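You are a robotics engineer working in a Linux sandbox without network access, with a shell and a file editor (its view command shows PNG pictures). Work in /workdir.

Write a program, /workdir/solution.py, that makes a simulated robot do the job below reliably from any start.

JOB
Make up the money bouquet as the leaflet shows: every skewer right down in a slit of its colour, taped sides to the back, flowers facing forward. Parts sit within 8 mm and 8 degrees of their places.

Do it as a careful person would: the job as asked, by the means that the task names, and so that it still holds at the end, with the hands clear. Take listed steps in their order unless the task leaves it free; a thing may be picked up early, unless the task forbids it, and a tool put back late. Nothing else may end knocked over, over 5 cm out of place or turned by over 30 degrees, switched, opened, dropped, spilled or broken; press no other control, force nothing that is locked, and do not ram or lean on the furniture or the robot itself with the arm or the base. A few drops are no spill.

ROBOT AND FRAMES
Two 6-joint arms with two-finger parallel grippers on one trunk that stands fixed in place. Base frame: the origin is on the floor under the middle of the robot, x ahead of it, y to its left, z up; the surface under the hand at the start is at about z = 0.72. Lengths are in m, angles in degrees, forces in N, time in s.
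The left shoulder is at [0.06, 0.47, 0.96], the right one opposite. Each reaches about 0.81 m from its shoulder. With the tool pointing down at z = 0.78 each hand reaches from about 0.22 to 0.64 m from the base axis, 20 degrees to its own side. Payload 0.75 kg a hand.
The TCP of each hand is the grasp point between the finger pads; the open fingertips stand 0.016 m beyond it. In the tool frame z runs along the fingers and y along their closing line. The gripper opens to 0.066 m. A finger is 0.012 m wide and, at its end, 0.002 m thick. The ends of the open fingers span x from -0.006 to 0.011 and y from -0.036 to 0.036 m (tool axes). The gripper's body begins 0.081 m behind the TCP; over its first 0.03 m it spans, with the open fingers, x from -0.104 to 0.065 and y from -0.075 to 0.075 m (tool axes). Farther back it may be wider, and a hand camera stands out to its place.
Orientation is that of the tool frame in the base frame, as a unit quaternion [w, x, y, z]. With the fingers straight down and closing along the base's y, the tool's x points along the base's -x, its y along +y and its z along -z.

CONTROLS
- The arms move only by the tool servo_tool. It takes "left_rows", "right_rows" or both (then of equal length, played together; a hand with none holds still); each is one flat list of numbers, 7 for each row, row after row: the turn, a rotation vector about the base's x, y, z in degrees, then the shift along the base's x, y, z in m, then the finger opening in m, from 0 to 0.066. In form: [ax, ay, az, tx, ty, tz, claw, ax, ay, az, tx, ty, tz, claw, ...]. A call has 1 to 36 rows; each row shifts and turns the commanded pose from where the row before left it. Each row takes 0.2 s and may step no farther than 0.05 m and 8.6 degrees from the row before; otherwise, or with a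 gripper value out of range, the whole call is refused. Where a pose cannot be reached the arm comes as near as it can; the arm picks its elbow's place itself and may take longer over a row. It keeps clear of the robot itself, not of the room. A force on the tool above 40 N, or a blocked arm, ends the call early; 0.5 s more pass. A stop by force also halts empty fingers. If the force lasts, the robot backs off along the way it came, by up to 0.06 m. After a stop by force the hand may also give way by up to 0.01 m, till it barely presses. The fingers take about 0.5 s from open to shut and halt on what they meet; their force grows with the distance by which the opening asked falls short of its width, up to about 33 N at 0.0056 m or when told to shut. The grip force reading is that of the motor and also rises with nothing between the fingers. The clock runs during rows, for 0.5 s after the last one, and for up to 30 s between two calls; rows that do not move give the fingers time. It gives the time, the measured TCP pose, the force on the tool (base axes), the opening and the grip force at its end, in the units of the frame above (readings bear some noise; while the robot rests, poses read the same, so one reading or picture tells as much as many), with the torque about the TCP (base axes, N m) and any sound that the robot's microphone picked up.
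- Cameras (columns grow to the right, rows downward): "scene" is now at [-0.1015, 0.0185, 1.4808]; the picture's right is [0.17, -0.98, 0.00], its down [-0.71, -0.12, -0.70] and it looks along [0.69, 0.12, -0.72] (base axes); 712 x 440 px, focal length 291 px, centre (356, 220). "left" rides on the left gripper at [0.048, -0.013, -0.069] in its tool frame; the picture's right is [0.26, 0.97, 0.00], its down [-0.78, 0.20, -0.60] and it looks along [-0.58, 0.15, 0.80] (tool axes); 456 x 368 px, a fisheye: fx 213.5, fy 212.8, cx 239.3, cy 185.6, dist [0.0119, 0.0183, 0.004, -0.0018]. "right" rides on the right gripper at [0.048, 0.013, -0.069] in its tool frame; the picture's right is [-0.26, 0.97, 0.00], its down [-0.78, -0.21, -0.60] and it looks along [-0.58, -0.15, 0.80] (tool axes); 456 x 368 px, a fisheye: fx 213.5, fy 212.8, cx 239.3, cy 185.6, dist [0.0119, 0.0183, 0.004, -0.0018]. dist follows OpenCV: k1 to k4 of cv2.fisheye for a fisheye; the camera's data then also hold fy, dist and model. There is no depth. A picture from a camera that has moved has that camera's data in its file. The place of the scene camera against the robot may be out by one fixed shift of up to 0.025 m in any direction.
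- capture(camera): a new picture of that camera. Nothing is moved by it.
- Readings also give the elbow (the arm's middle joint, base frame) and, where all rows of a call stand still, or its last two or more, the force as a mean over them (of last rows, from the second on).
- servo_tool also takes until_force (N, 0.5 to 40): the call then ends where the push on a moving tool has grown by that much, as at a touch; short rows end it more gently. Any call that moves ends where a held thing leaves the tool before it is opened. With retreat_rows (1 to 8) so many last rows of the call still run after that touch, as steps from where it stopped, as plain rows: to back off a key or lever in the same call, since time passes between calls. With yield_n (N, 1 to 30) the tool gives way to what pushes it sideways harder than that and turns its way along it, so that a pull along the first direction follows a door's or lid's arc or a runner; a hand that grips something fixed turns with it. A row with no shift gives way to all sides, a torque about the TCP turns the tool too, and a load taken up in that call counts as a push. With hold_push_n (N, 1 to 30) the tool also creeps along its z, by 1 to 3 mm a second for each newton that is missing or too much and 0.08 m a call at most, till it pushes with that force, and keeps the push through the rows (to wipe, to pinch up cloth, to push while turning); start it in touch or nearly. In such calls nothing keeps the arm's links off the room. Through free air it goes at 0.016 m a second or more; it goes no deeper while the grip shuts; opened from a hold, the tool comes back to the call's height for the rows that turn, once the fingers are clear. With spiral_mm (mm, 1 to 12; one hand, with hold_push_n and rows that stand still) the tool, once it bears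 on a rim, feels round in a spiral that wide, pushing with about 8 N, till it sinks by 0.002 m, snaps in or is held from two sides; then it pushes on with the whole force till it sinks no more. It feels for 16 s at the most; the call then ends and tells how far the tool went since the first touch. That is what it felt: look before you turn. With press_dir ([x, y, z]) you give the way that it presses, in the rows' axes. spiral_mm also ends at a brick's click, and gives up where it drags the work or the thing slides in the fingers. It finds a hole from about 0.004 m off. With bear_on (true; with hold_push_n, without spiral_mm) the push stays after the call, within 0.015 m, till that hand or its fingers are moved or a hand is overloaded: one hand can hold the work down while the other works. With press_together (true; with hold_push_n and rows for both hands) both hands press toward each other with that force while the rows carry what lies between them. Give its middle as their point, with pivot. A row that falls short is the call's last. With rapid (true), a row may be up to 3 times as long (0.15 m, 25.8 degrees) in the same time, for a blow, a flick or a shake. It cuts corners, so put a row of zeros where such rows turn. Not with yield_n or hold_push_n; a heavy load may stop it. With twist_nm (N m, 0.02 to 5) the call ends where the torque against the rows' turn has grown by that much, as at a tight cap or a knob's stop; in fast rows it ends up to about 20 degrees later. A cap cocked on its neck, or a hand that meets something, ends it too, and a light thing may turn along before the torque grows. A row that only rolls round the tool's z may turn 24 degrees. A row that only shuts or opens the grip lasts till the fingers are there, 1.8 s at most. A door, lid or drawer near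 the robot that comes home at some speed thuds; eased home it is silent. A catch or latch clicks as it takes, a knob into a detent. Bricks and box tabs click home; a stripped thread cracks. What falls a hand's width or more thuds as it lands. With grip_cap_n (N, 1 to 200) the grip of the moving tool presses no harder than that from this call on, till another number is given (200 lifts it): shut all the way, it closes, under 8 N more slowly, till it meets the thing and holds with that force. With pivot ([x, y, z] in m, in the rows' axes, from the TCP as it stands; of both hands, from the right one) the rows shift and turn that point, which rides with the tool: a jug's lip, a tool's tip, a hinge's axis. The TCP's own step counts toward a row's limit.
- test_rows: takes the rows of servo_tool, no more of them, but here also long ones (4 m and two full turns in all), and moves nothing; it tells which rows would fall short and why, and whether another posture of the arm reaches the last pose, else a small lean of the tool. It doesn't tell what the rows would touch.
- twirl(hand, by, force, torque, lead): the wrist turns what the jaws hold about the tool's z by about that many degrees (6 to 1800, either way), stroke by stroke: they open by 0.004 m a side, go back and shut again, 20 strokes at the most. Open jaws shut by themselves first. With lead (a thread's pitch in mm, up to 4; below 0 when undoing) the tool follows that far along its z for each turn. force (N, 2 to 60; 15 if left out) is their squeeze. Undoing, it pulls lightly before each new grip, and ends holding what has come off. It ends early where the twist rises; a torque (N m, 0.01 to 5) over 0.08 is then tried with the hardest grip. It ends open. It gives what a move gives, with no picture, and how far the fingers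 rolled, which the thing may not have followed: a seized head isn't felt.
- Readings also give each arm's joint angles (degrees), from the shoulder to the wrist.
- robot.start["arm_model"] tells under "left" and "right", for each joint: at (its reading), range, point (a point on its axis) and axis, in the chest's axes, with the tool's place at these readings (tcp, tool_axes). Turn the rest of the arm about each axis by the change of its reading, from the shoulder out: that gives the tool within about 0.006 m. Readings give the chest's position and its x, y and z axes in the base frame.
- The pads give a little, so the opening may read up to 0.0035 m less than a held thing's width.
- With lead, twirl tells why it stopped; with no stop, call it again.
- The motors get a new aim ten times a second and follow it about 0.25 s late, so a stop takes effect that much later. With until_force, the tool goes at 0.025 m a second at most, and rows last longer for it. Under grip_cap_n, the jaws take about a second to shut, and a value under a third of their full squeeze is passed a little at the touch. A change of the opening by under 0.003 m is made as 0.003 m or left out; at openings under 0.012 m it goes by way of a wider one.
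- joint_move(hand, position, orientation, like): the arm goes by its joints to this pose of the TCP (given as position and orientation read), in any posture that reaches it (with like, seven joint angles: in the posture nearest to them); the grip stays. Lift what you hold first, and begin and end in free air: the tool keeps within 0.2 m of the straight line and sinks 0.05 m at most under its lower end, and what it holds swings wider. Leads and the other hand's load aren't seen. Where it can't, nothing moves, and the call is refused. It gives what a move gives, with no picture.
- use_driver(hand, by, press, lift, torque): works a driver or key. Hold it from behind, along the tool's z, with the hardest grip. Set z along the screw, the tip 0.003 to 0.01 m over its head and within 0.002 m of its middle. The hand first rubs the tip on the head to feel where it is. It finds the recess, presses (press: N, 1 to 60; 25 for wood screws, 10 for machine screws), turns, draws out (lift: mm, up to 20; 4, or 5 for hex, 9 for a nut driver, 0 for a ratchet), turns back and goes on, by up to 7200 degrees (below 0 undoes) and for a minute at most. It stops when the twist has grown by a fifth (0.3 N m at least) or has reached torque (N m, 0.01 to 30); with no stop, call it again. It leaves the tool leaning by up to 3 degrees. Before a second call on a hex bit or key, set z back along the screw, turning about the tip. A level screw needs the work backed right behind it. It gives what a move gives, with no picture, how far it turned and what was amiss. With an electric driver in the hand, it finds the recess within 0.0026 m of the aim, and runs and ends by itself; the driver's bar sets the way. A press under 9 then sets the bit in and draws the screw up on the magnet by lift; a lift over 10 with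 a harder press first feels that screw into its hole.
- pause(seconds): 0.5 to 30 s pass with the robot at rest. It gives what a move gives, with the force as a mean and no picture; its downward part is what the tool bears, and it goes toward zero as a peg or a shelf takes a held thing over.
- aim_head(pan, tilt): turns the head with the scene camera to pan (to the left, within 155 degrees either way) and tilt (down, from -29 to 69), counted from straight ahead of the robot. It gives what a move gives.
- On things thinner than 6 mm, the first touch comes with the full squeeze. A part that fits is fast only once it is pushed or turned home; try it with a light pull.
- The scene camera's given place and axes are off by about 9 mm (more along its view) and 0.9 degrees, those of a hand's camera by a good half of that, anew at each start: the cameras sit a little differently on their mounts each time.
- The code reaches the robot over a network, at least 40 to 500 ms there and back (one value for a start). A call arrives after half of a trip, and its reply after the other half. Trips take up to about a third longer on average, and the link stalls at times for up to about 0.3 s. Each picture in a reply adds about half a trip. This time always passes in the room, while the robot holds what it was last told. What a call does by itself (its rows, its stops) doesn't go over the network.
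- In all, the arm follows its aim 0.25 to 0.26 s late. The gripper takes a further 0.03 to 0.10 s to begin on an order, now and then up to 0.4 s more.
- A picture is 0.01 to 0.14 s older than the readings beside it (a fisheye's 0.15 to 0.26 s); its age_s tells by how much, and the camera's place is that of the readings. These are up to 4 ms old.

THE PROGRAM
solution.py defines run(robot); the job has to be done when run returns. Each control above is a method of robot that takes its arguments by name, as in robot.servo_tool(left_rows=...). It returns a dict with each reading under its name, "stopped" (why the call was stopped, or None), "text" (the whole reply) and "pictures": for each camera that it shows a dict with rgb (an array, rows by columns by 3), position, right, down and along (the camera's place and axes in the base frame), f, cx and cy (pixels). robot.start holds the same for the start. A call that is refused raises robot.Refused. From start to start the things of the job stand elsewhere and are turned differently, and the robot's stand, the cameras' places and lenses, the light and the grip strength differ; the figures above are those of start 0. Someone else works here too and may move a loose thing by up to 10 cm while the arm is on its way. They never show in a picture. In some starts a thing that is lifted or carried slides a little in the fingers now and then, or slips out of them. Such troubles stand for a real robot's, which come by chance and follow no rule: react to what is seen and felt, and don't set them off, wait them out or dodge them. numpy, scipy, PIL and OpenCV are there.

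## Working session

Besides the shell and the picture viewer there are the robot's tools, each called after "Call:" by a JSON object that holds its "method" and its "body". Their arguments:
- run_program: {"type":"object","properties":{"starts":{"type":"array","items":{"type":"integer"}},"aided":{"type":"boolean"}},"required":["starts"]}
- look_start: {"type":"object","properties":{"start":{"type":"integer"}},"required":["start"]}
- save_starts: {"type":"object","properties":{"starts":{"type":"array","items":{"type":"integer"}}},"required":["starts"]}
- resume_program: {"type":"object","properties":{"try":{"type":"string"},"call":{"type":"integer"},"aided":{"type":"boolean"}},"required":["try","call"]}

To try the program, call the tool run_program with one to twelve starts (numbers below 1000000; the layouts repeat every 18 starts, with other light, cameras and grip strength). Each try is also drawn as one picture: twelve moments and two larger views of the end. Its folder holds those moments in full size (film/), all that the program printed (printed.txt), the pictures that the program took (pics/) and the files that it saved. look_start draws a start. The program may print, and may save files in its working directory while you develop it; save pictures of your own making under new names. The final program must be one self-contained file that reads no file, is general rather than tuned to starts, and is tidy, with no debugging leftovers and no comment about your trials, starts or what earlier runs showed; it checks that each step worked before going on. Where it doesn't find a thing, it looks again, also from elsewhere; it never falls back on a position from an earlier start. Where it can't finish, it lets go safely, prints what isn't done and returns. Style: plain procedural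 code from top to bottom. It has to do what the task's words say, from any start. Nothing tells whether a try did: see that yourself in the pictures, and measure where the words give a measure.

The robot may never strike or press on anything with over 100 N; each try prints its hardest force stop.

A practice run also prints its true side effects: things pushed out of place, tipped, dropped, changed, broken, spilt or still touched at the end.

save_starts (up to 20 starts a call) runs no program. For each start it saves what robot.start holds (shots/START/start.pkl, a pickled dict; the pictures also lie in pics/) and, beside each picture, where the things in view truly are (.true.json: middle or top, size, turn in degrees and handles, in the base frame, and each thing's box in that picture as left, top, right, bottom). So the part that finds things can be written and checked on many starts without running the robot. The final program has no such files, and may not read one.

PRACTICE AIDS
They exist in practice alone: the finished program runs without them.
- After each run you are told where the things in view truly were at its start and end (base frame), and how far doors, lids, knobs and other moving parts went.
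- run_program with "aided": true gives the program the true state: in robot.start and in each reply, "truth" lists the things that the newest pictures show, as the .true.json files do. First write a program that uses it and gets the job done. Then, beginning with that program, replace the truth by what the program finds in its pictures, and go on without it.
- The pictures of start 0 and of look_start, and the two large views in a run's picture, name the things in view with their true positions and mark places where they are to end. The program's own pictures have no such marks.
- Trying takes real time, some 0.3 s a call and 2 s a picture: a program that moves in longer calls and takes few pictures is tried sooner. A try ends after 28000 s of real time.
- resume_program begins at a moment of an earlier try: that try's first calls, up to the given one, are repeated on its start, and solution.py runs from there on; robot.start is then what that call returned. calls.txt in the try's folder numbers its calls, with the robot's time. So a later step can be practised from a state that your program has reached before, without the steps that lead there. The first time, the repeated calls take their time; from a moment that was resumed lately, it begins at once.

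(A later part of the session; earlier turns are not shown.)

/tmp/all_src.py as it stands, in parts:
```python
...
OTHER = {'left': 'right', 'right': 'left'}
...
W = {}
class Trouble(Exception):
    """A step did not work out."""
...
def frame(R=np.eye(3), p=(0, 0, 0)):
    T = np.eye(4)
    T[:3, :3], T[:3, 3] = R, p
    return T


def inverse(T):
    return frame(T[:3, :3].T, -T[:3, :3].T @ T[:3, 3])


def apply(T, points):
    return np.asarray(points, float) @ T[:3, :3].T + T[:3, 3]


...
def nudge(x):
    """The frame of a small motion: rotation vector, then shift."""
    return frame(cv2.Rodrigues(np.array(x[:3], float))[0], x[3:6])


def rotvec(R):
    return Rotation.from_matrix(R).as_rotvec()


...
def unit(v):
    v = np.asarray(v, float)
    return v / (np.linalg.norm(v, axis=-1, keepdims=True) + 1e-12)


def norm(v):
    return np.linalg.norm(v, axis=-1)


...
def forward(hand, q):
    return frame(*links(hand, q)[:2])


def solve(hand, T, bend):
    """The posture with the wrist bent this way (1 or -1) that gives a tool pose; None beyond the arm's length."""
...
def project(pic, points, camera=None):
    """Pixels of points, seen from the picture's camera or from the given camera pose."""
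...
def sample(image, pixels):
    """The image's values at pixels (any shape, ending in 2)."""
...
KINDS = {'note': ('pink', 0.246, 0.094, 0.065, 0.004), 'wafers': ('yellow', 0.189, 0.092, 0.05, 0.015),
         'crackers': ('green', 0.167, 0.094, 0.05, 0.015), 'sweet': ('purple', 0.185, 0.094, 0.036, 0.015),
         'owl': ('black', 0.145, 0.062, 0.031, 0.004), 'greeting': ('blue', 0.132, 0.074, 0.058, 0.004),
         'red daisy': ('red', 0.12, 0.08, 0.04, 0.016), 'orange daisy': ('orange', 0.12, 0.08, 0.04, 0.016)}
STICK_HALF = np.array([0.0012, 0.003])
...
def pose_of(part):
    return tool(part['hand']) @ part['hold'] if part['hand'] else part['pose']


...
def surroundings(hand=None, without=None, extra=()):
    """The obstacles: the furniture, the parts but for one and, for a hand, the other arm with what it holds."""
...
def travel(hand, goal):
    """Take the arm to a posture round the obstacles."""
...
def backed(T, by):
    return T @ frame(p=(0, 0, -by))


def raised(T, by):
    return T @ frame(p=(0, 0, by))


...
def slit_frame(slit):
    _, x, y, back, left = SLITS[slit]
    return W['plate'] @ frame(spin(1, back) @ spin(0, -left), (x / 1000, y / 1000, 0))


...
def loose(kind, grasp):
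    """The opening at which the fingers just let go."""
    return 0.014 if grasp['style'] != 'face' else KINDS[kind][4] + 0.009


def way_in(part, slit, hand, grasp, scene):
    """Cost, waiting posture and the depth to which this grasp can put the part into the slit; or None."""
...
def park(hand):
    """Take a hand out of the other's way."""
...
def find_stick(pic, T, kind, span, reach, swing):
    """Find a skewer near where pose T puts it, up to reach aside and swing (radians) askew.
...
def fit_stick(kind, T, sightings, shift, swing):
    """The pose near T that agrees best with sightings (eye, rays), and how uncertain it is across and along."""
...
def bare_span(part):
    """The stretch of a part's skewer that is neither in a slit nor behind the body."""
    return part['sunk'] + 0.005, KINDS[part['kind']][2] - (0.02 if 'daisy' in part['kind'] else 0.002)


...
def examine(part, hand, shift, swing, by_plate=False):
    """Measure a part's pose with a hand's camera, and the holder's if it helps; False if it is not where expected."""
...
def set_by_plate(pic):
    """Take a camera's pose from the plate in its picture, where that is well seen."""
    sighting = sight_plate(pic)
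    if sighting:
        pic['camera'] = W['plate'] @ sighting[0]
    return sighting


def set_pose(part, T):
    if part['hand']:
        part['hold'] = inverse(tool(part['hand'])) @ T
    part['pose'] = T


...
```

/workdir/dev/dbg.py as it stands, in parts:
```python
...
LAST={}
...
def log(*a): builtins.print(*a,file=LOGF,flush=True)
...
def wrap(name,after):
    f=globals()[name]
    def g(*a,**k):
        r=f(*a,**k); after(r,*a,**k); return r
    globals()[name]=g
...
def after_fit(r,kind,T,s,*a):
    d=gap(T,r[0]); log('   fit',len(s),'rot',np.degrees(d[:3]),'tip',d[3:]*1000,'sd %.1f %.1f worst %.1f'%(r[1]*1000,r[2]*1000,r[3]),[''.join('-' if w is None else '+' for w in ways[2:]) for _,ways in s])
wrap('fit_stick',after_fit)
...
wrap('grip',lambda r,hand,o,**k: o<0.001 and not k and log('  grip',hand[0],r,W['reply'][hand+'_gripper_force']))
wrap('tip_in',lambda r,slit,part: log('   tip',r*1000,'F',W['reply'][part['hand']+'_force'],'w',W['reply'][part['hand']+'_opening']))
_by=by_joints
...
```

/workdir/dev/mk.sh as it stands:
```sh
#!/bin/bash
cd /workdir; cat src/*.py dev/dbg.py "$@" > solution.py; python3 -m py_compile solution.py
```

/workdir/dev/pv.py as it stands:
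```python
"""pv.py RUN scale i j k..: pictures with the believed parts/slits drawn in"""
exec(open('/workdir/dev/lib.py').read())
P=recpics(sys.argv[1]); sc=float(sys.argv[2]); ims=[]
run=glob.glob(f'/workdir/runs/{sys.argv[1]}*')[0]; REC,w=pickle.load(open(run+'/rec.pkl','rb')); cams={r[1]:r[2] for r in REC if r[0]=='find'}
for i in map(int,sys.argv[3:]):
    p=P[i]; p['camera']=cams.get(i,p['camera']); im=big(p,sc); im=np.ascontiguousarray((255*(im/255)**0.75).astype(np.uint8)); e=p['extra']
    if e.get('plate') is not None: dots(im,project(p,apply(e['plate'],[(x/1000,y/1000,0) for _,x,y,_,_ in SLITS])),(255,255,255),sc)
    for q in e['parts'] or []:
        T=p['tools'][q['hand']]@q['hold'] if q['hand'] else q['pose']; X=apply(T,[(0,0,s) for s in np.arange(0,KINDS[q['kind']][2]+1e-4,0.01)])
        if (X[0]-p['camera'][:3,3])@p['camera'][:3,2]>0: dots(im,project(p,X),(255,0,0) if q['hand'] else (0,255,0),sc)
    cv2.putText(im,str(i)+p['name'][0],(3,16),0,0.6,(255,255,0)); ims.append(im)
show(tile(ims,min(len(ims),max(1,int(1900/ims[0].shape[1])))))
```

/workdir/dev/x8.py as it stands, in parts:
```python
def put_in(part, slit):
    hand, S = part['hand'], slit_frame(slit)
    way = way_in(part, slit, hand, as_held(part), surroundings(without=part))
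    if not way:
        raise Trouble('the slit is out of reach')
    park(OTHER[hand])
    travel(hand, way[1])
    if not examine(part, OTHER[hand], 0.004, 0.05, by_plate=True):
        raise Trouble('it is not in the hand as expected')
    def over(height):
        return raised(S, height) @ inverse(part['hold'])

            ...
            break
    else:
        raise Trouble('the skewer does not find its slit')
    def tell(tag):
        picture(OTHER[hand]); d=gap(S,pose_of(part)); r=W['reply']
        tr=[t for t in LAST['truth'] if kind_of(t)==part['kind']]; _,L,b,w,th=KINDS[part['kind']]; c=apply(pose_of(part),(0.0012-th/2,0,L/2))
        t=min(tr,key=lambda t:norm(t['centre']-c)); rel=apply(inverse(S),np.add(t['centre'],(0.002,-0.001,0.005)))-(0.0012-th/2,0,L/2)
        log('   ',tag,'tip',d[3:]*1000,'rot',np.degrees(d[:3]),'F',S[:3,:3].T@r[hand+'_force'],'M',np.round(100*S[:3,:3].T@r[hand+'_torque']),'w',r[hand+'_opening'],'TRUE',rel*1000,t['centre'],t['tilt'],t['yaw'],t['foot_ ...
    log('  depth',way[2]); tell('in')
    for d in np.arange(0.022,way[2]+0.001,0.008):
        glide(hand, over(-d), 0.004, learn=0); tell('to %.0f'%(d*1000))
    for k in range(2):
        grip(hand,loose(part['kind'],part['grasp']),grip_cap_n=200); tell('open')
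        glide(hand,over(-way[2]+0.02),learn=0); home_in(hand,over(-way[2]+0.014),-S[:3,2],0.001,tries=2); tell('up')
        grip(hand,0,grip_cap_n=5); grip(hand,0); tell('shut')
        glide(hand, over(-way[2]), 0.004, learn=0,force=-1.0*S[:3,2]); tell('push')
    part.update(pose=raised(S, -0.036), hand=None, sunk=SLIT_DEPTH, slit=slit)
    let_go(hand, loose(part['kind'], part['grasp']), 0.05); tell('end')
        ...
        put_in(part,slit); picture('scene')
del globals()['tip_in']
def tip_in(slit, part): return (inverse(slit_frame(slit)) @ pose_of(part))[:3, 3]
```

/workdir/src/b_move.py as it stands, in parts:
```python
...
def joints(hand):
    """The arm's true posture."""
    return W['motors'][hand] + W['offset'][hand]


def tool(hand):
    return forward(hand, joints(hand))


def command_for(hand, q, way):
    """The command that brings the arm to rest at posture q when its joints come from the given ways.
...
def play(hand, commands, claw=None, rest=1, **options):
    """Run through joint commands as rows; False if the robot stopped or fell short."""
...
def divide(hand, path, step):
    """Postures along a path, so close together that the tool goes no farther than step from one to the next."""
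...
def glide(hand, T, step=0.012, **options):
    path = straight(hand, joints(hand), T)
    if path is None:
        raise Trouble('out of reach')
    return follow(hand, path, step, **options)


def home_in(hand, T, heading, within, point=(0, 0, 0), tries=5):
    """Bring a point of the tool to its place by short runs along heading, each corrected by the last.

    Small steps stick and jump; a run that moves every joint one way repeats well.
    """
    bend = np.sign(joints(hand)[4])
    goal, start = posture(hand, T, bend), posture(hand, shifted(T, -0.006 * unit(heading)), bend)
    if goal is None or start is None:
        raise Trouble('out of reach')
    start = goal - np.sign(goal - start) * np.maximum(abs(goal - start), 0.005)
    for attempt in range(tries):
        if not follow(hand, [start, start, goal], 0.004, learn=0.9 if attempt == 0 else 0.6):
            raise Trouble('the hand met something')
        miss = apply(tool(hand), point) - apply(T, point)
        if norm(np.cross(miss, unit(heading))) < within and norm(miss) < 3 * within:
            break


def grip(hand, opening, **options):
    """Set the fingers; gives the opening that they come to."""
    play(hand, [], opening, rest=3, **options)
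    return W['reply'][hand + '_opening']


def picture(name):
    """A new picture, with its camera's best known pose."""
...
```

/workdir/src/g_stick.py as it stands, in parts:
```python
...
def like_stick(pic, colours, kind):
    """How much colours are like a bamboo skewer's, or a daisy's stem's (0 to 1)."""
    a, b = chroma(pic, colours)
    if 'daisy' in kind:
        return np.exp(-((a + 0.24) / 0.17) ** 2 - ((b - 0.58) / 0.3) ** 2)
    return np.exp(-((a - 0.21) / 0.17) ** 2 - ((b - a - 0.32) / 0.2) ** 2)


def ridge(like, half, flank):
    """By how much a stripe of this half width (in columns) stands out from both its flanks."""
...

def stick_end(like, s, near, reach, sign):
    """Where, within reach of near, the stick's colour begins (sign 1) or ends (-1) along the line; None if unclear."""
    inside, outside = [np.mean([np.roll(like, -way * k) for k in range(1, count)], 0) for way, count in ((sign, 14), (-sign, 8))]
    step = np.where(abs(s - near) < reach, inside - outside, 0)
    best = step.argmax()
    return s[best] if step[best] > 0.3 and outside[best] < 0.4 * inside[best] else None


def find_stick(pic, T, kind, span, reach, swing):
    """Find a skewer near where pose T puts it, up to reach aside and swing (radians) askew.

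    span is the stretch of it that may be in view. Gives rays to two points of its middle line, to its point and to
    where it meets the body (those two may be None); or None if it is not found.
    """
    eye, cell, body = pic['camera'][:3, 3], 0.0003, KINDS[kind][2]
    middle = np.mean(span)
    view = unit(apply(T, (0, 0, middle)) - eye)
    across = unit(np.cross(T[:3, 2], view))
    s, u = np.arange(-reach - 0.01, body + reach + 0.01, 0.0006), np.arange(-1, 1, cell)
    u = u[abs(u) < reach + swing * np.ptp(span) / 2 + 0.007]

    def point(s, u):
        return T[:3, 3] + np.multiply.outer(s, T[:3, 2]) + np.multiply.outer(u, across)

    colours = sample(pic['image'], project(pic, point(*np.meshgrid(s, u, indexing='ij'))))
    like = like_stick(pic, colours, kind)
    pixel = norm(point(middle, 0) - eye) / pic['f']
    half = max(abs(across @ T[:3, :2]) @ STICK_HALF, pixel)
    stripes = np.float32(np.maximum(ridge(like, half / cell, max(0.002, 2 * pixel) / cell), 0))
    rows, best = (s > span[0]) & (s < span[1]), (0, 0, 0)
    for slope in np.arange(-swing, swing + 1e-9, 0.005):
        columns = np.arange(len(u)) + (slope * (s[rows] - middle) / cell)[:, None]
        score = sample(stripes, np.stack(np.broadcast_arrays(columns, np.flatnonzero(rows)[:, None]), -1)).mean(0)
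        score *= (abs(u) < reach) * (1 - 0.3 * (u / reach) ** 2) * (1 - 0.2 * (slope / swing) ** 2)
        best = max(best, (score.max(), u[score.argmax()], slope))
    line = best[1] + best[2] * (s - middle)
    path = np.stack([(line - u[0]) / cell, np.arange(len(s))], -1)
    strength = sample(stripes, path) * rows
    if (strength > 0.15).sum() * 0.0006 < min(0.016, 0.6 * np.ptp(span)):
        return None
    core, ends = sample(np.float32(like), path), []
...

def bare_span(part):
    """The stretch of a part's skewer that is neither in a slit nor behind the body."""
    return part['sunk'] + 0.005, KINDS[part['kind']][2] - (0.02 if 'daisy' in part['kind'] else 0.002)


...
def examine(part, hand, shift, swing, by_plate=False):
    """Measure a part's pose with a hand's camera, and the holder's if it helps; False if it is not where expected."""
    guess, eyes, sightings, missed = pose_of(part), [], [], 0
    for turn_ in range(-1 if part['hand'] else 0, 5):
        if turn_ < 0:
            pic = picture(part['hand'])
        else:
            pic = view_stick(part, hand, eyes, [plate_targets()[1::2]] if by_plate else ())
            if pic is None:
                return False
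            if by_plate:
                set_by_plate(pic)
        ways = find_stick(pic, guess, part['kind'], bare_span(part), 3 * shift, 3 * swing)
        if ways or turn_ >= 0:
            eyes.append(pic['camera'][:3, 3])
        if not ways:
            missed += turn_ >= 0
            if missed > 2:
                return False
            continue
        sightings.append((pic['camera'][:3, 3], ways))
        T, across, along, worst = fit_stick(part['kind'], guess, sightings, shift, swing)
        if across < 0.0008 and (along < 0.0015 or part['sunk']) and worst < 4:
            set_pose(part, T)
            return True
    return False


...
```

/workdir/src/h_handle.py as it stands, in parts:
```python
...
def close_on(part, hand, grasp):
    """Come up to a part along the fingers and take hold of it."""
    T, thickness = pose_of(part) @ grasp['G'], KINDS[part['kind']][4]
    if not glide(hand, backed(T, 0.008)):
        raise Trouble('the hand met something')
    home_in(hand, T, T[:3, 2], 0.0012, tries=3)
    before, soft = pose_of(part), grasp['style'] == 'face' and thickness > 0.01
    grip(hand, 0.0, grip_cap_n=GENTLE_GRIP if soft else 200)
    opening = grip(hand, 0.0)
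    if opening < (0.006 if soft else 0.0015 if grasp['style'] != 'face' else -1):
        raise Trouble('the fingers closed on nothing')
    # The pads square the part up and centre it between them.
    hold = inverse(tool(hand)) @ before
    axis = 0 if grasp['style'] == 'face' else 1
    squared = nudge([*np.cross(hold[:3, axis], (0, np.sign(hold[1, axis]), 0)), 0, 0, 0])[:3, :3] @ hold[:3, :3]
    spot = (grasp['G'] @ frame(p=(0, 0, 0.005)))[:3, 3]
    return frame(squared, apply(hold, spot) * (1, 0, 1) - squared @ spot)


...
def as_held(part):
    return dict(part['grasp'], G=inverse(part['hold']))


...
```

```bash
cd /workdir && python3 - <<'EOF'
p='src/b_move.py'; s=open(p).read()
a=s.index('def home_in'); b=s.index('def grip')
s=s[:a]+'''def creep(hand, step, point=(0, 0, 0), twist=(0, 0, 0)):
    """Shift the command by a small step and turn it about a point of the tool, both in the base's axes."""
    old = W['command'][hand]
    C = forward(hand, old)
    R = nudge([*twist, 0, 0, 0])[:3, :3] @ C[:3, :3]
    new = solve(hand, frame(R, apply(C, point) + step - R @ point), np.sign(old[4]))
    if new is None or abs(new - old).max() > 0.5:
        raise Trouble('out of reach')
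    if not play(hand, divide(hand, [old, new], 0.004)[1:], rest=0):
        raise Trouble('the hand met something')
    W['trim'][hand] = np.clip(W['trim'][hand] + new - command_for(hand, joints(hand), W['way'][hand]), -0.02, 0.02)


def home_in(hand, T, heading, distances, point=(0, 0, 0), within=0.001):
    """Bring a point of the tool to its place in pose T by way of stops at these distances before it; gives the miss.

    The joints' friction stays the same as long as they keep going one way, so each step can correct the last.
    """
    for stop in (*distances, 0, 0, 0, 0):
        miss = apply(T, point) - stop * heading - apply(tool(hand), point)
        along = miss @ heading
        if not stop and norm(miss - along * heading) < within and along < 1.5 * within:
            break
        creep(hand, 0.8 * (miss - along * heading) + 0.9 * max(along, 0.3 * along) * heading, point,
              rotvec(T[:3, :3] @ tool(hand)[:3, :3].T) * (0.7 if stop > 0.005 else 0))
    return apply(tool(hand), point) - apply(T, point)


'''+s[b:]
open(p,'w').write(s)
p='src/h_handle.py'; s=open(p).read()
s=s.replace('''    if not glide(hand, backed(T, 0.008)):
        raise Trouble('the hand met something')
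    home_in(hand, T, T[:3, 2], 0.0012, tries=3)
''','''    if not glide(hand, backed(T, 0.028)) or norm(home_in(hand, T, T[:3, 2], (0.022, 0.014, 0.006))) > 0.004:
        raise Trouble('the hand met something')
''')
a=s.index('def put_in')
s=s[:a]+'''def over(part, slit, height):
    """The tool's pose that puts a held skewer in line with a slit, its point this high above the mouth."""
    return raised(slit_frame(slit), height) @ inverse(part['hold'])


SEARCH = [(0, 0)] * 4 + [(1.8, 0), (-1.8, 0), (-1, 3), (1.5, 3), (1.5, -3), (-1.5, -3), (-3.5, 0), (3.5, 0)]


def enter(part, slit):
    """Lower the point into the slit's mouth, feeling about under a light push; False if it stays outside."""
    hand, S = part['hand'], slit_frame(slit)
    glide(hand, over(part, slit, 0.02))
    home_in(hand, over(part, slit, 0.006), -S[:3, 2], (0.008,), part['hold'][:3, 3], 0.0015)
    pic = picture(OTHER[hand])
    ways = set_by_plate(pic) and find_stick(pic, pose_of(part), part['kind'], bare_span(part), 0.005, 0.06)
    if ways:
        set_pose(part, fit_stick(part['kind'], pose_of(part), [(pic['camera'][:3, 3], ways)], 0.0015, 0.02)[0])
    home_in(hand, over(part, slit, 0.003), -S[:3, 2], (), part['hold'][:3, 3])
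    tip = tip_in(slit, part)
    aim = tip[2]
    for spot in np.array(SEARCH) / 1000:
        down = np.clip(aim - tip[2] + 0.006, 0, 0.003)
        creep(hand, S[:3, :3] @ (*0.9 * (spot - tip[:2]), -down))
        aim, tip = aim - down, tip_in(slit, part)
        if tip[2] < -0.0045:
            return True
    return False


def put_in(part, slit):
    hand, S = part['hand'], slit_frame(slit)
    way = way_in(part, slit, hand, as_held(part), surroundings(without=part))
    if not way:
        raise Trouble('the slit is out of reach')
    park(OTHER[hand])
    travel(hand, way[1])
    for attempt in range(4):
        if not examine(part, OTHER[hand], 0.004, 0.05, by_plate=True):
            raise Trouble('it is not in the hand as expected')
        if enter(part, slit):
            break
        glide(hand, over(part, slit, 0.03), learn=0)
    else:
        raise Trouble('the skewer does not find its slit')
    seat(part, slit, way[2])
'''
open(p,'w').write(s)
p='dev/x8.py'; s=open(p).read()
a=s.index("    def tell(tag)")
s='''def seat(part,slit,depth):
    hand, S = part['hand'], slit_frame(slit)
'''+s[a:]
a=s.index("    log('  depth'"); b=s.index("    part.update(pose=raised(S, -0.036)")
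s=s[:a]+'''    def push(depth,most):
        aim=tip_in(slit,part)[2]
        while True:
            tip=tip_in(slit,part); down=min(0.007,tip[2]+depth,aim-tip[2]+most)
            if down<0.0015: break
            g=part['hold']@frame(); spot=apply(inverse(S),tool(hand)[:3,3])-apply(inverse(part['hold']),(0,0,0))
            creep(hand,S[:3,:3]@(*(-0.6*spot[:2]),-down)); aim-=down; tell('push')
    log('  depth',depth); tell('in'); push(depth+0.004,0.012)
    for k in range(2):
        grip(hand,loose(part['kind'],part['grasp']),grip_cap_n=200); tell('open')
        glide(hand,over(part,slit,-depth+0.028),learn=0); home_in(hand,over(part,slit,-depth+0.012),-S[:3,2],(0.007,),within=0.0015); tell('up')
        grip(hand,0,grip_cap_n=6); grip(hand,0); tell('shut'); push(depth,0.012)
'''+s[b:]
s=s.replace("del globals()['tip_in']\ndef tip_in(slit, part): return (inverse(slit_frame(slit)) @ pose_of(part))[:3, 3]\n","")
s+='''_tip=tip_in
'''
open(p,'w').write(s)
p='dev/dbg.py'; s=open(p).read()
s=s.replace("wrap('tip_in',lambda r,slit,part: log('   tip',r*1000,'F',W['reply'][part['hand']+'_force'],'w',W['reply'][part['hand']+'_opening']))",
'''TIPS=[]
wrap('tip_in',lambda r,slit,part: TIPS.append(r*1000))
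_enter=enter
def enter(part,slit):
    TIPS.clear(); r=_enter(part,slit); log('  enter',r,*TIPS,'F',W['reply'][part['hand']+'_force']); return r
_home=home_in
def home_in(hand,*a,**k):
    n=LAST['calls']; r=_home(hand,*a,**k); log('  home',hand[0],LAST['calls']-n,r*1000); return r''')
open(p,'w').write(s)
EOF
dev/mk.sh dev/st.py dev/x8.py
```

```text
(no output)
```

Call:
{"method": "run_program", "body": {"starts": [0], "aided": true}}

```text
start 0: the program ran to its end; ended at 107 s after 45 calls; force stops 0; side effects: mb note1 is still touched; picture: runs/023_start0/film.png
truly, at the start (base frame, m): banknote on a skewer middle [0.342, 0.255, 0.849], turned -90.0 degrees; banknote on a skewer middle [0.402, 0.3, 0.849], turned -90.0 degrees; banknote on a skewer middle [0.462, 0.255, 0.849], turned -90.0 degrees; banknote on a skewer middle [0.522, 0.3, 0.849], turned -90.0 degrees; banknote on a skewer middle [0.582, 0.255, 0.849], turned -90.0 degrees; yellow wafers on a skewer middle [0.577, -0.205, 0.82], turned -90.0 degrees; green crackers on a skewer middle [0.538, -0.28, 0.809], turned -90.0 degrees; purple sweet on a skewer middle [0.497, -0.205, 0.818], turned -90.0 degrees; blue greeting on a skewer middle [0.464, -0.28, 0.792], turned -90.0 degrees; black owl on a skewer middle [0.424, -0.205, 0.798], turned -90.0 degrees; red silk daisy middle [0.286, -0.156, 0.728], turned 157.0 degrees; orange silk daisy middle [0.34, -0.103, 0.728], turned -139.0 degrees; wrapped foot with marked slits middle [0.535, 0.02, 0.868], turned -90.0 degrees; pink thank-you topper middle [0.426, 0.456, 0.78], turned -90.0 degrees; purple sweet carton middle [0.32, 0.46, 0.755], turned -90.0 degrees; purple sweet carton middle [0.32, 0.53,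 0.755], turned -90.0 degrees
truly, at the end (base frame, m): banknote on a skewer middle [0.538, 0.018, 0.947], turned -90.0 degrees; banknote on a skewer middle [0.402, 0.3, 0.849], turned -90.0 degrees; banknote on a skewer middle [0.462, 0.255, 0.849], turned -90.0 degrees; banknote on a skewer middle [0.522, 0.3, 0.849], turned -90.0 degrees; banknote on a skewer middle [0.582, 0.255, 0.849], turned -90.0 degrees; yellow wafers on a skewer middle [0.577, -0.205, 0.82], turned -90.0 degrees; green crackers on a skewer middle [0.538, -0.28, 0.809], turned -90.0 degrees; purple sweet on a skewer middle [0.497, -0.205, 0.818], turned -90.0 degrees; blue greeting on a skewer middle [0.464, -0.28, 0.792], turned -90.0 degrees; black owl on a skewer middle [0.424, -0.205, 0.798], turned -90.0 degrees; red silk daisy middle [0.286, -0.156, 0.728], turned 157.0 degrees; orange silk daisy middle [0.34, -0.103, 0.728], turned -139.0 degrees; wrapped foot with marked slits middle [0.535, 0.02, 0.868], turned -90.0 degrees; bouquet leaflet middle [0.786, 0.02, 1.069], turned -90.0 degrees
```

```bash
cd /workdir && grep -v '   fit' runs/023_start0/log.txt | sed 's/  */ /g; s/\[ /[/g' | cut -c1-200 | head -70
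```

```text
CHECK 4 0 t 5.5 real 3 cpu 1
 examine l True pic 1 true-est [-1. 2.7 0. ] tilt 1/2 yaw -90 z0 726
SLIT 0 note left 0.8 front(s72,p30,u)
 home l 4 [-0.8 -0.3 0.2]
 grip l 0.0048 33.5
 examine r False pic 7 true-est [-1.9 -0.9 -2.6] tilt 14/14 yaw -90 z0 827
Traceback (most recent call last):
 File "solution.py", line 1425, in run
 try: experiment(Spy(robot))
 ~~~~~~~~~~^^^^^^^^^^^^
 File "solution.py", line 1514, in experiment
 put_in(part,slit); picture('scene')
 ~~~~~~^^^^^^^^^^^
 File "solution.py", line 1380, in put_in
 raise Trouble('it is not in the hand as expected')
<run_path>.Trouble: it is not in the hand as expected
```

```bash
cd /workdir && sed -n 6,14p runs/023_start0/log.txt; python3 dev/pv.py 023 1.0 2 3 4 5 6 7; cp pics/z.png pics/z2.png; python3 dev/finds.py 023 2 7
```

```text
  home l 4 [-0.8 -0.3  0.2]
  grip l 0.0048 33.5
   fit 1 rot [-0.7 -1.8 -0. ] tip [14.7  2.9 -9.5] sd 3.6 2.1 worst 1.5 ['++']
   fit 2 rot [-1.1  0.6 -0. ] tip [-0.3 -0.   1.2] sd 0.8 1.0 worst 10.3 ['++', '+-']
   fit 3 rot [-0.9 -0.2 -0. ] tip [-0.6 -0.1  2.1] sd 0.5 0.9 worst 11.2 ['++', '+-', '+-']
   fit 4 rot [-0.6 -0.2 -0. ] tip [-1.2 -0.4  3.3] sd 0.5 0.7 worst 12.1 ['++', '+-', '+-', '+-']
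   fit 5 rot [ 0.9 -0.6  0. ] tip [-1.2 -0.2  3.3] sd 0.4 0.5 worst 12.2 ['++', '+-', '+-', '+-', '++']
  examine r False pic 7 true-est [-1.9 -0.9 -2.6] tilt 14/14 yaw -90 z0 827
Traceback (most recent call last):
```

View /workdir/pics/z2.png

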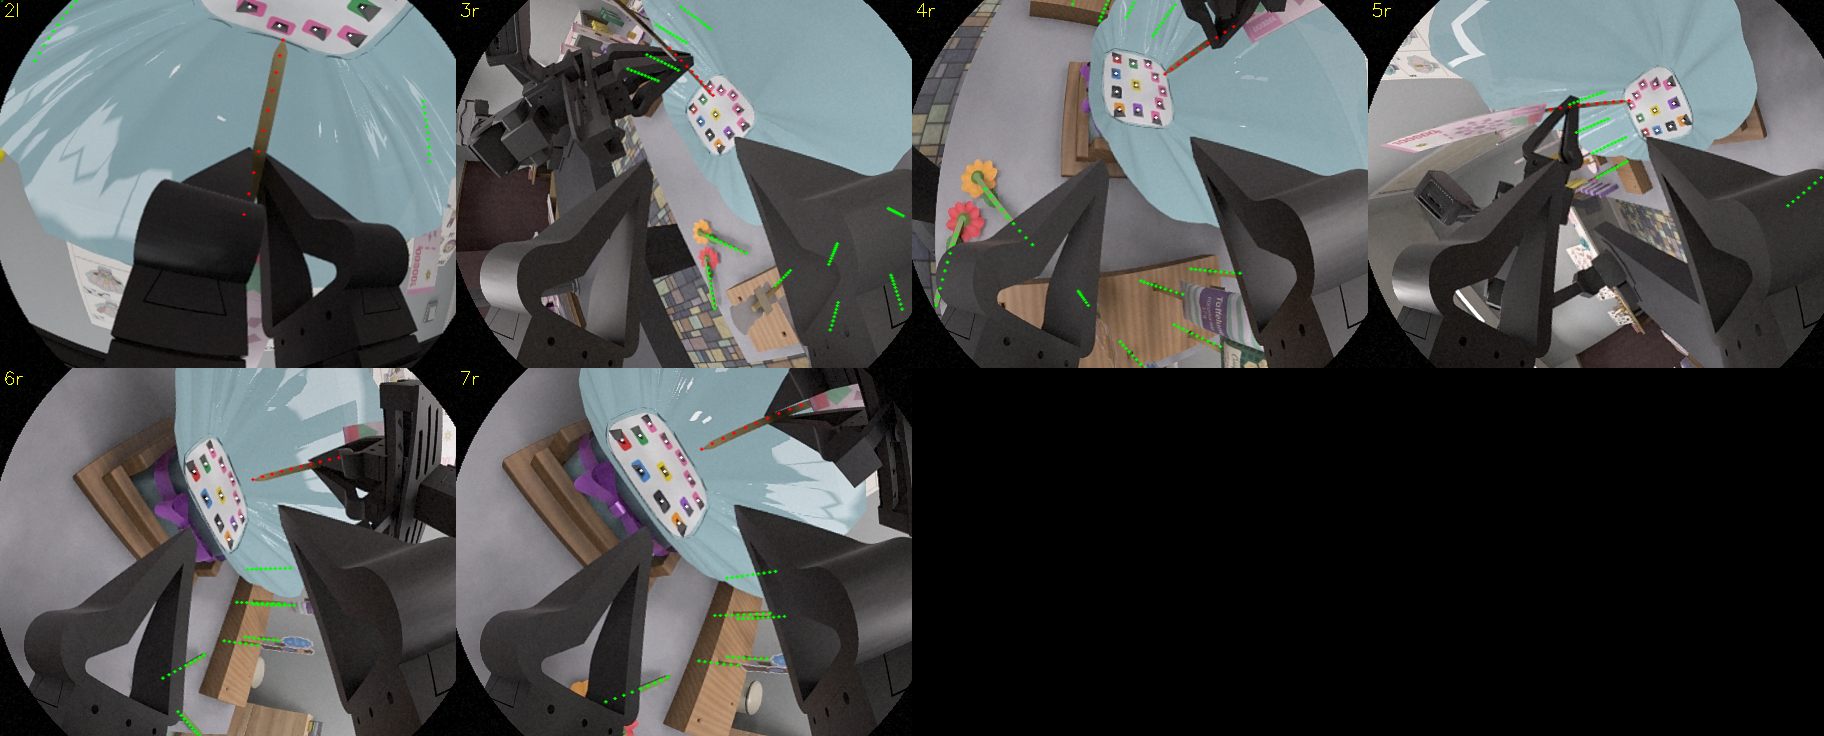

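View /workdir/pics/z.png

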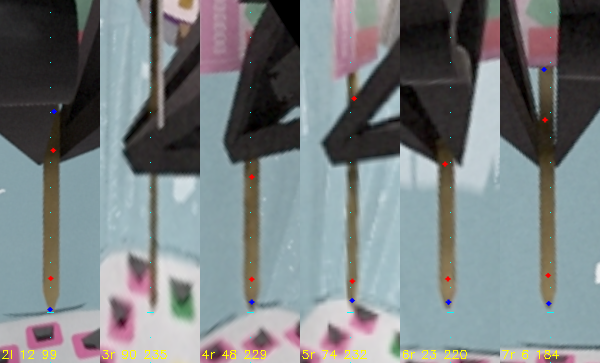

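```bash
cd /workdir && python3 - <<'EOF'
p='src/g_stick.py'; s=open(p).read()
a=s.index('def stick_end'); b=s.index('def bare_span')
s=s[:a]+'''def stick_end(like, s, near, reach, sign):
    """Where, within reach of near, the stick's colour begins (sign 1) or ends (-1) along the line; None if unclear."""
    inside, outside = [np.mean([np.roll(like, -way * k) for k in range(1, count)], 0) for way, count in ((sign, 14), (-sign, 8))]
    step = np.where(abs(s - near) < reach, inside - outside, 0)
    best = step.argmax()
    return s[best] if step[best] > 0.3 and outside[best] < 0.4 * inside[best] else None


def find_stick(pic, T, kind, span, reach, swing):
    """Find a skewer near where pose T puts it, up to reach aside and swing (radians) askew.

    span is the stretch of it that may be in view. Gives rays to two points of its middle line and, if that is
    seen, to its point; or None if it is not found.
    """
    eye, cell, middle = pic['camera'][:3, 3], 0.0003, np.mean(span)
    across = unit(np.cross(T[:3, 2], apply(T, (0, 0, middle)) - eye))
    s, u = np.arange(-reach - 0.01, span[1] + 0.01, 0.0006), np.arange(-1, 1, cell)
    u = u[abs(u) < reach + swing * np.ptp(span) / 2 + 0.007]

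    def point(s, u):
        return T[:3, 3] + np.multiply.outer(s, T[:3, 2]) + np.multiply.outer(u, across)

    pixel = norm(point(middle, 0) - eye) / pic['f']
    half = max(abs(across @ T[:3, :2]) @ STICK_HALF, pixel)
    colours = sample(pic['image'], project(pic, point(*np.meshgrid(s, u, indexing='ij'))))
    like = like_stick(pic, colours, kind)
    if half < 2 * pixel:
        # A thin stick is blurred with what is behind it.
        crisp = np.maximum(2.2 * colours - 1.2 * ndimage.gaussian_filter1d(colours, 1.5 * pixel / cell, axis=1), 0)
        like = np.maximum(like, like_stick(pic, ndimage.gaussian_filter1d(crisp, 2, axis=0), kind))
    stripes = np.float32(np.maximum(ridge(like, half / cell, max(0.002, 2 * pixel) / cell), 0))
    rows, best = (s > span[0]) & (s < span[1]), (0, 0, 0)
    for slope in np.arange(-swing, swing + 1e-9, 0.005):
        columns = np.arange(len(u)) + (slope * (s[rows] - middle) / cell)[:, None]
        score = sample(stripes, np.stack(np.broadcast_arrays(columns, np.flatnonzero(rows)[:, None]), -1)).mean(0)
        score *= (abs(u) < reach) * (1 - 0.3 * (u / reach) ** 2) * (1 - 0.2 * (slope / swing) ** 2)
        best = max(best, (score.max(), u[score.argmax()], slope))
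    line = best[1] + best[2] * (s - middle)
    path = np.stack([(line - u[0]) / cell, np.arange(len(s))], -1)
    strength = sample(stripes, path) * rows
    if (strength > 0.15).sum() * 0.0006 < min(0.016, 0.6 * np.ptp(span)):
        return None
    marks = list(np.interp((0.12, 0.88), np.cumsum(strength) / strength.sum(), s))
    end = stick_end(sample(np.float32(like), path), s, 0, reach + 0.002, 1)
    if end is not None and span[0] < 0.01:
        marks.append(end)
    return [unit(point(at, np.interp(at, s, line)) - eye) for at in marks]


def fit_stick(kind, T, sightings, shift, swing):
    """The pose near T that agrees best with sightings (eye, rays), and how uncertain it is across and along."""
    pivot = frame(p=(0, 0, KINDS[kind][2] / 2))
    seen = [(eye, way, k == 2) for eye, ways in sightings for k, way in enumerate(ways)]

    def posed(x):
        return T @ pivot @ nudge([x[0], x[1], 0, *x[2:]]) @ inverse(pivot)

    def misfit(x):
        P, misses = inverse(posed(x)), list(x / np.repeat([swing, shift], [2, 3]))
        for eye, way, is_point in seen:
            eye, way = apply(P, eye), P[:3, :3] @ way
            flat, error = norm(way[:2]), 0.0002 + 0.0015 * norm(eye - pivot[:3, 3])
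            if is_point:
                misses.append((eye[2] - way[2] * (eye[:2] @ way[:2]) / flat ** 2 - 0.0008) * flat / 1.5 / error)
            else:
                misses.append((eye[0] * way[1] - eye[1] * way[0]) / flat / error)
        return np.array(misses)

    while True:
        fit = least_squares(misfit, np.zeros(5), x_scale=[0.02, 0.02, 0.001, 0.001, 0.001], loss='soft_l1', f_scale=1.5)
        if abs(fit.fun[5:]).max(initial=0) < 3.5:
            break
        del seen[abs(fit.fun[5:]).argmax()]
    spread = np.linalg.inv(fit.jac.T @ fit.jac + 1e-6 * np.eye(5))
    return posed(fit.x), np.sqrt(np.linalg.eigvalsh(spread[2:4, 2:4])[-1]), np.sqrt(spread[4, 4])


'''+s[b:]
s=s.replace("T, across, along, worst = fit_stick","T, across, along = fit_stick").replace(" and worst < 4:",":").replace("across < 0.0008 and","across < 0.001 and")
open(p,'w').write(s)
p='dev/dbg.py'; s=open(p).read()
s=s.replace("'sd %.1f %.1f worst %.1f'%(r[1]*1000,r[2]*1000,r[3]),[''.join('-' if w is None else '+' for w in ways[2:]) for _,ways in s])","'sd %.1f %.1f'%(r[1]*1000,r[2]*1000),''.join(str(len(ways)) for _,ways in s))")
open(p,'w').write(s)
EOF
python3 dev/finds.py 023 0 7 redo; dev/mk.sh dev/st.py dev/x8.py
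```

```text
(no output)
```

View /workdir/pics/z.png

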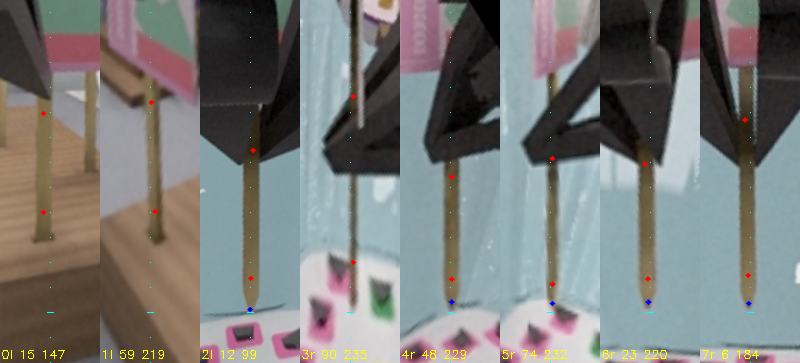

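Call:
{"method": "run_program", "body": {"starts": [0], "aided": true}}

```text
start 0: the program ran to its end; ended at 736 s after 437 calls; force stops 0; side effects: mb note5 is still touched; picture: runs/024_start0/film.png
truly, at the start (base frame, m): banknote on a skewer middle [0.342, 0.255, 0.849], turned -90.0 degrees; banknote on a skewer middle [0.402, 0.3, 0.849], turned -90.0 degrees; banknote on a skewer middle [0.462, 0.255, 0.849], turned -90.0 degrees; banknote on a skewer middle [0.522, 0.3, 0.849], turned -90.0 degrees; banknote on a skewer middle [0.582, 0.255, 0.849], turned -90.0 degrees; yellow wafers on a skewer middle [0.577, -0.205, 0.82], turned -90.0 degrees; green crackers on a skewer middle [0.538, -0.28, 0.809], turned -90.0 degrees; purple sweet on a skewer middle [0.497, -0.205, 0.818], turned -90.0 degrees; blue greeting on a skewer middle [0.464, -0.28, 0.792], turned -90.0 degrees; black owl on a skewer middle [0.424, -0.205, 0.798], turned -90.0 degrees; red silk daisy middle [0.286, -0.156, 0.728], turned 157.0 degrees; orange silk daisy middle [0.34, -0.103, 0.728], turned -139.0 degrees; wrapped foot with marked slits middle [0.535, 0.02, 0.868], turned -90.0 degrees; pink thank-you topper middle [0.426, 0.456, 0.78], turned -90.0 degrees; purple sweet carton middle [0.32, 0.46, 0.755], turned -90.0 degrees; purple sweet carton middle [0.32, 0.53, 0.755], turned -90.0 degrees
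truly, at the end (base frame, m): banknote on a skewer middle [0.542, 0.021, 0.885], turned -90.0 degrees; banknote on a skewer middle [0.533, 0.065, 0.881], turned -87.0 degrees; banknote on a skewer middle [0.533, -0.027, 0.881], turned -93.0 degrees; banknote on a skewer middle [0.394, 0.063, 0.741], turned -162.0 degrees; banknote on a skewer middle [0.363, -0.124, 0.92], turned -90.0 degrees; yellow wafers on a skewer middle [0.577, -0.205, 0.82], turned -90.0 degrees; green crackers on a skewer middle [0.538, -0.28, 0.809], turned -90.0 degrees; purple sweet on a skewer middle [0.497, -0.205, 0.818], turned -90.0 degrees; blue greeting on a skewer middle [0.464, -0.28, 0.792], turned -90.0 degrees; black owl on a skewer middle [0.424, -0.205, 0.798], turned -90.0 degrees; red silk daisy middle [0.286, -0.156, 0.728], turned 157.0 degrees; orange silk daisy middle [0.34, -0.103, 0.728], turned -139.0 degrees; wrapped foot with marked slits middle [0.535, 0.02, 0.868], turned -90.0 degrees
```

```bash
cd /workdir && grep -v '   fit' runs/024_start0/log.txt | sed 's/  */ /g; s/\[ /[/g' | cut -c1-200 | head -70
```

```text
CHECK 4 0 t 5.5 real 3 cpu 1
 examine l True pic 1 true-est [-1. 2.7 0. ] tilt 1/2 yaw -90 z0 726
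SLIT 0 note left 0.8 front(s72,p30,u)
 home l 4 [-1.1 -0.4 0.4]
 grip l 0.0048 32.8
 examine r True pic 3 true-est [-2.4 -2.5 -4.6] tilt 17/18 yaw -90 z0 828
 home l 3 [-0. 0.8 -2.6]
 home l 1 [-0.3 -0.4 -0.3]
 enter True [-0.2 -0.4 2.7] [-0.2 0.1 0.7] [-0.1 0.3 -1.1] [0. 0.3 -4.3] [-0.2 -1. -5.1] F [0.4, -0.1, 1.5]
 depth 0.038
 in tip [-0.2 -1. -5.1] rot [-0.6 -0.8 0.2] F [0. -0.1 1.6] M [2. 5. 7.] w 0.0048 TRUE [-2.7 -3.1 -4.9] [0.547, 0.017, 0.912] 13 -90.0 0.791
 push tip [0.7 -0.8 -12.1] rot [-0.6 -0.9 0.2] F [-0.4 -0.1 1.3] M [2. 7. 11.] w 0.0048 TRUE [-2. -3.1 -12. ] [0.546, 0.017, 0.905] 13 -90.0 0.784
 push tip [1.3 -0.9 -18.7] rot [-0.4 -0.9 0.3] F [-1.9 1.3 1.8] M [7. 16. 11.] w 0.0048 TRUE [-0.1 -3.1 -19.7] [0.546, 0.017, 0.897] 13 -90.0 0.776
 push tip [2.3 -0.9 -23.3] rot [-0.3 -1.3 0.1] F [-1.9 0.3 4.5] M [6. 15. 13.] w 0.0048 TRUE [0.7 -4.1 -22.7] [0.546, 0.016, 0.894] 14 -90.0 0.773
 push tip [3. -1. -23.4] rot [-0.4 -1.9 0.2] F [-6.1 2.1 8.1] M [10. 16. 7.] w 0.0048 TRUE [0.7 -4.1 -22.7] [0.546, 0.016, 0.894] 14 -90.0 0.773
 push tip [3.7 -1.2 -23.4] rot [-0.5 -2.4 -0.1] F [-3.3 -0.3 10.2] M [12. 9. 6.] w 0.0048 TRUE [0.7 -4.1 -22.7] [0.546, 0.016, 0.894] 14 -90.0 0.773
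 open tip [1.2 0.6 -36.7] rot [-0.4 -1.1 0.1] F [0.1 -0.4 1. ] M [2. 3. 6.] w 0.0139 TRUE [-1. -1.1 -32.4] [0.542, 0.019, 0.885] 13 -90.0 0.764
 home l 5 [0.3 1.3 0.3]
 up tip [0.7 -0. -25.6] rot [-1.1 -0.4 0.1] F [2. -2.2 0.2] M [1. 5. 8.] w 0.0139 TRUE [-1. -1.1 -32.4] [0.542, 0.019, 0.885] 13 -90.0 0.764
 grip l 0.0055 7.5
 shut tip [0.7 -0.2 -25.6] rot [-1.2 -0.4 0.2] F [1.2 -1.3 -0.2] M [-3. -0. -1.] w 0.0055 TRUE [-1. -0.1 -32.4] [0.542, 0.02, 0.885] 13 -90.0 0.764
 push tip [1.1 -1.1 -24.6] rot [-1.7 -0.7 0.4] F [-2.8 2.4 0.9] M [6. 4. 9.] w 0.0055 TRUE [-0.3 -0.1 -31.1] [0.543, 0.02, 0.886] 13 -90.0 0.765
 push tip [1.6 -2.1 -24.8] rot [-1.8 -1.1 0.3] F [-2.9 1.3 2.1] M [6. 5. 11.] w 0.0055 TRUE [-0.3 -2.1 -31.1] [0.543, 0.018, 0.886] 13 -90.0 0.765
 open tip [2. -1.7 -28.1] rot [-1.6 -1. 0.3] F [0. 0.8 1.1] M [2. 6. 9.] w 0.0134 TRUE [-1. -1.1 -32.4] [0.542, 0.019, 0.885] 13 -90.0 0.764
 home l 3 [0.4 -0.1 1.1]
 up tip [-0.2 0.2 -24.9] rot [0.2 0.3 -0.3] F [3.1 -4.6 0.7] M [3. 5. 8.] w 0.0134 TRUE [-1. -1.1 -32.4] [0.542, 0.019, 0.885] 13 -90.0 0.764
 grip l 0.0055 7.5
 shut tip [-0.1 0.6 -26.5] rot [0.3 0.1 -0.3] F [-0.1 1.3 -0. ] M [-2. -6. -10.] w 0.0055 TRUE [-1. -2.1 -32.4] [0.542, 0.018, 0.885] 13 -90.0 0.764
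 push tip [0.7 -0. -25.6] rot [-0.2 -0.2 -0.1] F [0.7 -1.9 -0.1] M [1. 8. 9.] w 0.0055 TRUE [-0.3 -2.1 -31.1] [0.543, 0.018, 0.886] 13 -90.0 0.765
 push tip [1.1 -0.2 -26.7] rot [-0.2 -0.6 -0.2] F [-0.2 -2. 2.5] M [0. 3. 7.] w 0.0055 TRUE [-0.1 -2.1 -32.1] [0.543, 0.018, 0.885] 13 -90.0 0.764
 end tip [0. 0. -36.] rot [0. 0. 0.] F [2.8 -4.1 -1. ] M [0. 4. -5.] w 0.0134 TRUE [-1. 1.9 -32.4] [0.542, 0.022, 0.885] 13 -90.0 0.764
CHECK 86 1 t 130.3 real 112 cpu 9
 examine l True pic 24 true-est [2. 1.9 0. ] tilt 1/2 yaw -90 z0 726
SLIT 1 note left 1.1 face(s226,a135,u)
 home l 4 [0.3 0.7 1. ]
 grip l 0.0 32.6
 examine r True pic 27 true-est [-2.1 -1.9 -4.6] tilt 19/20 yaw -87 z0 818
 home l 5 [-0.2 -3.2 3.5]
 home l 3 [0.2 -0.2 0.4]
 enter True [0.1 -0.3 3.3] [1.1 -0.6 3.5] [1.5 2. -2.7] [0.9 1. -6.2] F [4.2, -0.4, -0.4]
 depth 0.038
 in tip [0.9 1. -6.2] rot [-0.2 0.5 0.1] F [4.2 -0.5 0.4] M [6. 2. -3.] w 0.0 TRUE [0.9 -1.5 -6. ] [0.539, 0.071, 0.907] 19 -87.0 0.782
 push tip [-0.8 1.8 -17.6] rot [-0. 0.8 0.1] F [5.6 -1.8 0.5] M [7. 1. -4.] w 0.0 TRUE [0.4 -1.4 -17.8] [0.536, 0.068, 0.896] 19 -87.0 0.772
 push tip [-1.1 1.4 -26. ] rot [0. 0.7 0.1] F [5.6 -1.5 -0.4] M [11. 1. -6.] w 0.0 TRUE [0.2 -2. -26.6] [0.534, 0.065, 0.888] 19 -87.0 0.764
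 push tip [-1.6 1.5 -32.7] rot [-0.1 0.7 0.2] F [7.2 -2.7 0.8] M [12. -2. -7.] w 0.0 TRUE [-0.5 -1.3 -32.9] [0.532, 0.064, 0.882] 19 -87.0 0.757
 push tip [-0. 0.3 -32.9] rot [-0.5 0.2 0.4] F [6.2 -1.3 4. ] M [26. 3. -5.] w 0.0 TRUE [-0.5 -1.3 -32.9] [0.532, 0.064, 0.882] 19 -86.0 0.757
 push tip [1.8 -2.2 -33. ] rot [-1. 0.1 0.9] F [4. -0.6 6.3] M [23. 14. -5.] w 0.0 TRUE [0.5 -1.4 -32.7] [0.533, 0.064, 0.882] 20 -86.0 0.757
 push tip [1.9 -3.4 -32.9] rot [-1.3 -0. 1.1] F [3.8 -1.4 6.9] M [25. 12. -3.] w 0.0 TRUE [0.5 -1.4 -32.7] [0.533, 0.064, 0.882] 20 -86.0 0.757
 open tip [1.2 -3.6 -33. ] rot [-1.4 0.2 1.2] F [-2.6 1.3 -0.5] M [-3. -4. 6.] w 0.013 TRUE [0.7 -0.2 -33.4] [0.533, 0.065, 0.881] 20 -87.0 0.757
 home l 3 [0.4 0.4 -0. ]
 up tip [3.6 1.1 -25.8] rot [0.2 -0.9 -0.9] F [0.8 -0.5 0.8] M [3. 3. -5.] w 0.013 TRUE [0.7 -0.2 -33.4] [0.533, 0.065, 0.881] 20 -87.0 0.757
 grip l 0.0011 3.1
 shut tip [2.2 1.8 -26.7] rot [0.3 -0.5 -0.7] F [-3.3 0.8 0.2] M [-4. -2. 4.] w 0.0011 TRUE [-0.5 -0.4 -32.6] [0.532, 0.065, 0.882] 20 -87.0 0.757
 push tip [3.3 -0. -31.7] rot [-0.4 -0.5 -0.4] F [-2.4 0.1 1.4] M [-2. 12. 3.] w 0.0 TRUE [-0.5 -0.4 -32.6] [0.532, 0.065, 0.882] 20 -87.0 0.757
 push tip [4.8 -1.1 -31.7] rot [-0.8 -0.5 -0. ] F [0.4 -0.9 6.1] M [21. 23. -10.] w 0.0 TRUE [0.7 -0.2 -33.4] [0.533, 0.065, 0.881] 20 -87.0 0.757
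 push tip [5.6 -2.7 -31.8] rot [-1.1 -0.5 0.4] F [1.9 -0.2 11. ] M [18. 29. -10.] w 0.0 TRUE [0.7 -0.2 -33.4] [0.533, 0.065, 0.881] 20 -87.0 0.757
 open tip [3.9 -2.6 -31.6] rot [-1.1 -0.1 0.7] F [1.1 -0.7 0.4] M [-3. 6. -5.] w 0.013 TRUE [0.7 -0.2 -33.4] [0.533, 0.065, 0.881] 20 -87.0 0.757
 home l 4 [-0.6 0.2 -0.9]
 up tip [4.6 1.5 -26.8] rot [0.3 -1.3 -0.8] F [3.7 -2.2 1.3] M [6. 4. -8.] w 0.013 TRUE [0.7 -0.2 -33.4] [0.533, 0.065, 0.881] 20 -87.0 0.757
 grip l 0.0 26.4
 shut tip [2.6 0.6 -27.7] rot [0.1 -0.9 -0.6] F [2.4 -0.2 -0.3] M [-7. 9. -4.] w 0.0 TRUE [-0.5 -0.4 -32.6] [0.532, 0.065, 0.882] 19 -87.0 0.757
 push tip [5.8 -0.5 -27.6] rot [-0.2 -1.2 -0.1] F [3. -0.7 4.9] M [22. 20. -4.] w 0.0002 TRUE [0.5 -0.4 -32.4] [0.533, 0.065, 0.882] 20 -87.0 0.757
 push tip [6.8 -3.3 -27.8] rot [-0.9 -1.2 0.2] F [3.1 -0.7 7.9] M [18. 24. -8.] w 0.0002 TRUE [0.5 -0.4 -32.4] [0.533, 0.065, 0.882] 20 -87.0 0.757
 end tip [0. 0. -36.] rot [0. 0. 0.] F [5.4 -2.2 -0.2] M [-7. -7. 7.] w 0.0132 TRUE [1.7 -0.2 -33.1] [0.534, 0.065, 0.881] 20 -87.0 0.757
CHECK 176 2 t 272.6 real 259 cpu 14
 jm l True 1.4s [9.3 -9.4 12.9 9.2 -23.8 2.1] err [-0.2 0.9 -0.9 2.2 0.3 -2.4] None
 examine l True pic 50 true-est [0.6 3. 0.1] tilt 1/2 yaw -90 z0 726
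SLIT 2 note left 2.1 face(s226,a75,f) > front(s52,p30,u)
 home l 5 [-0.2 0.2 -0. ]
 grip l 0.0 32.8
```

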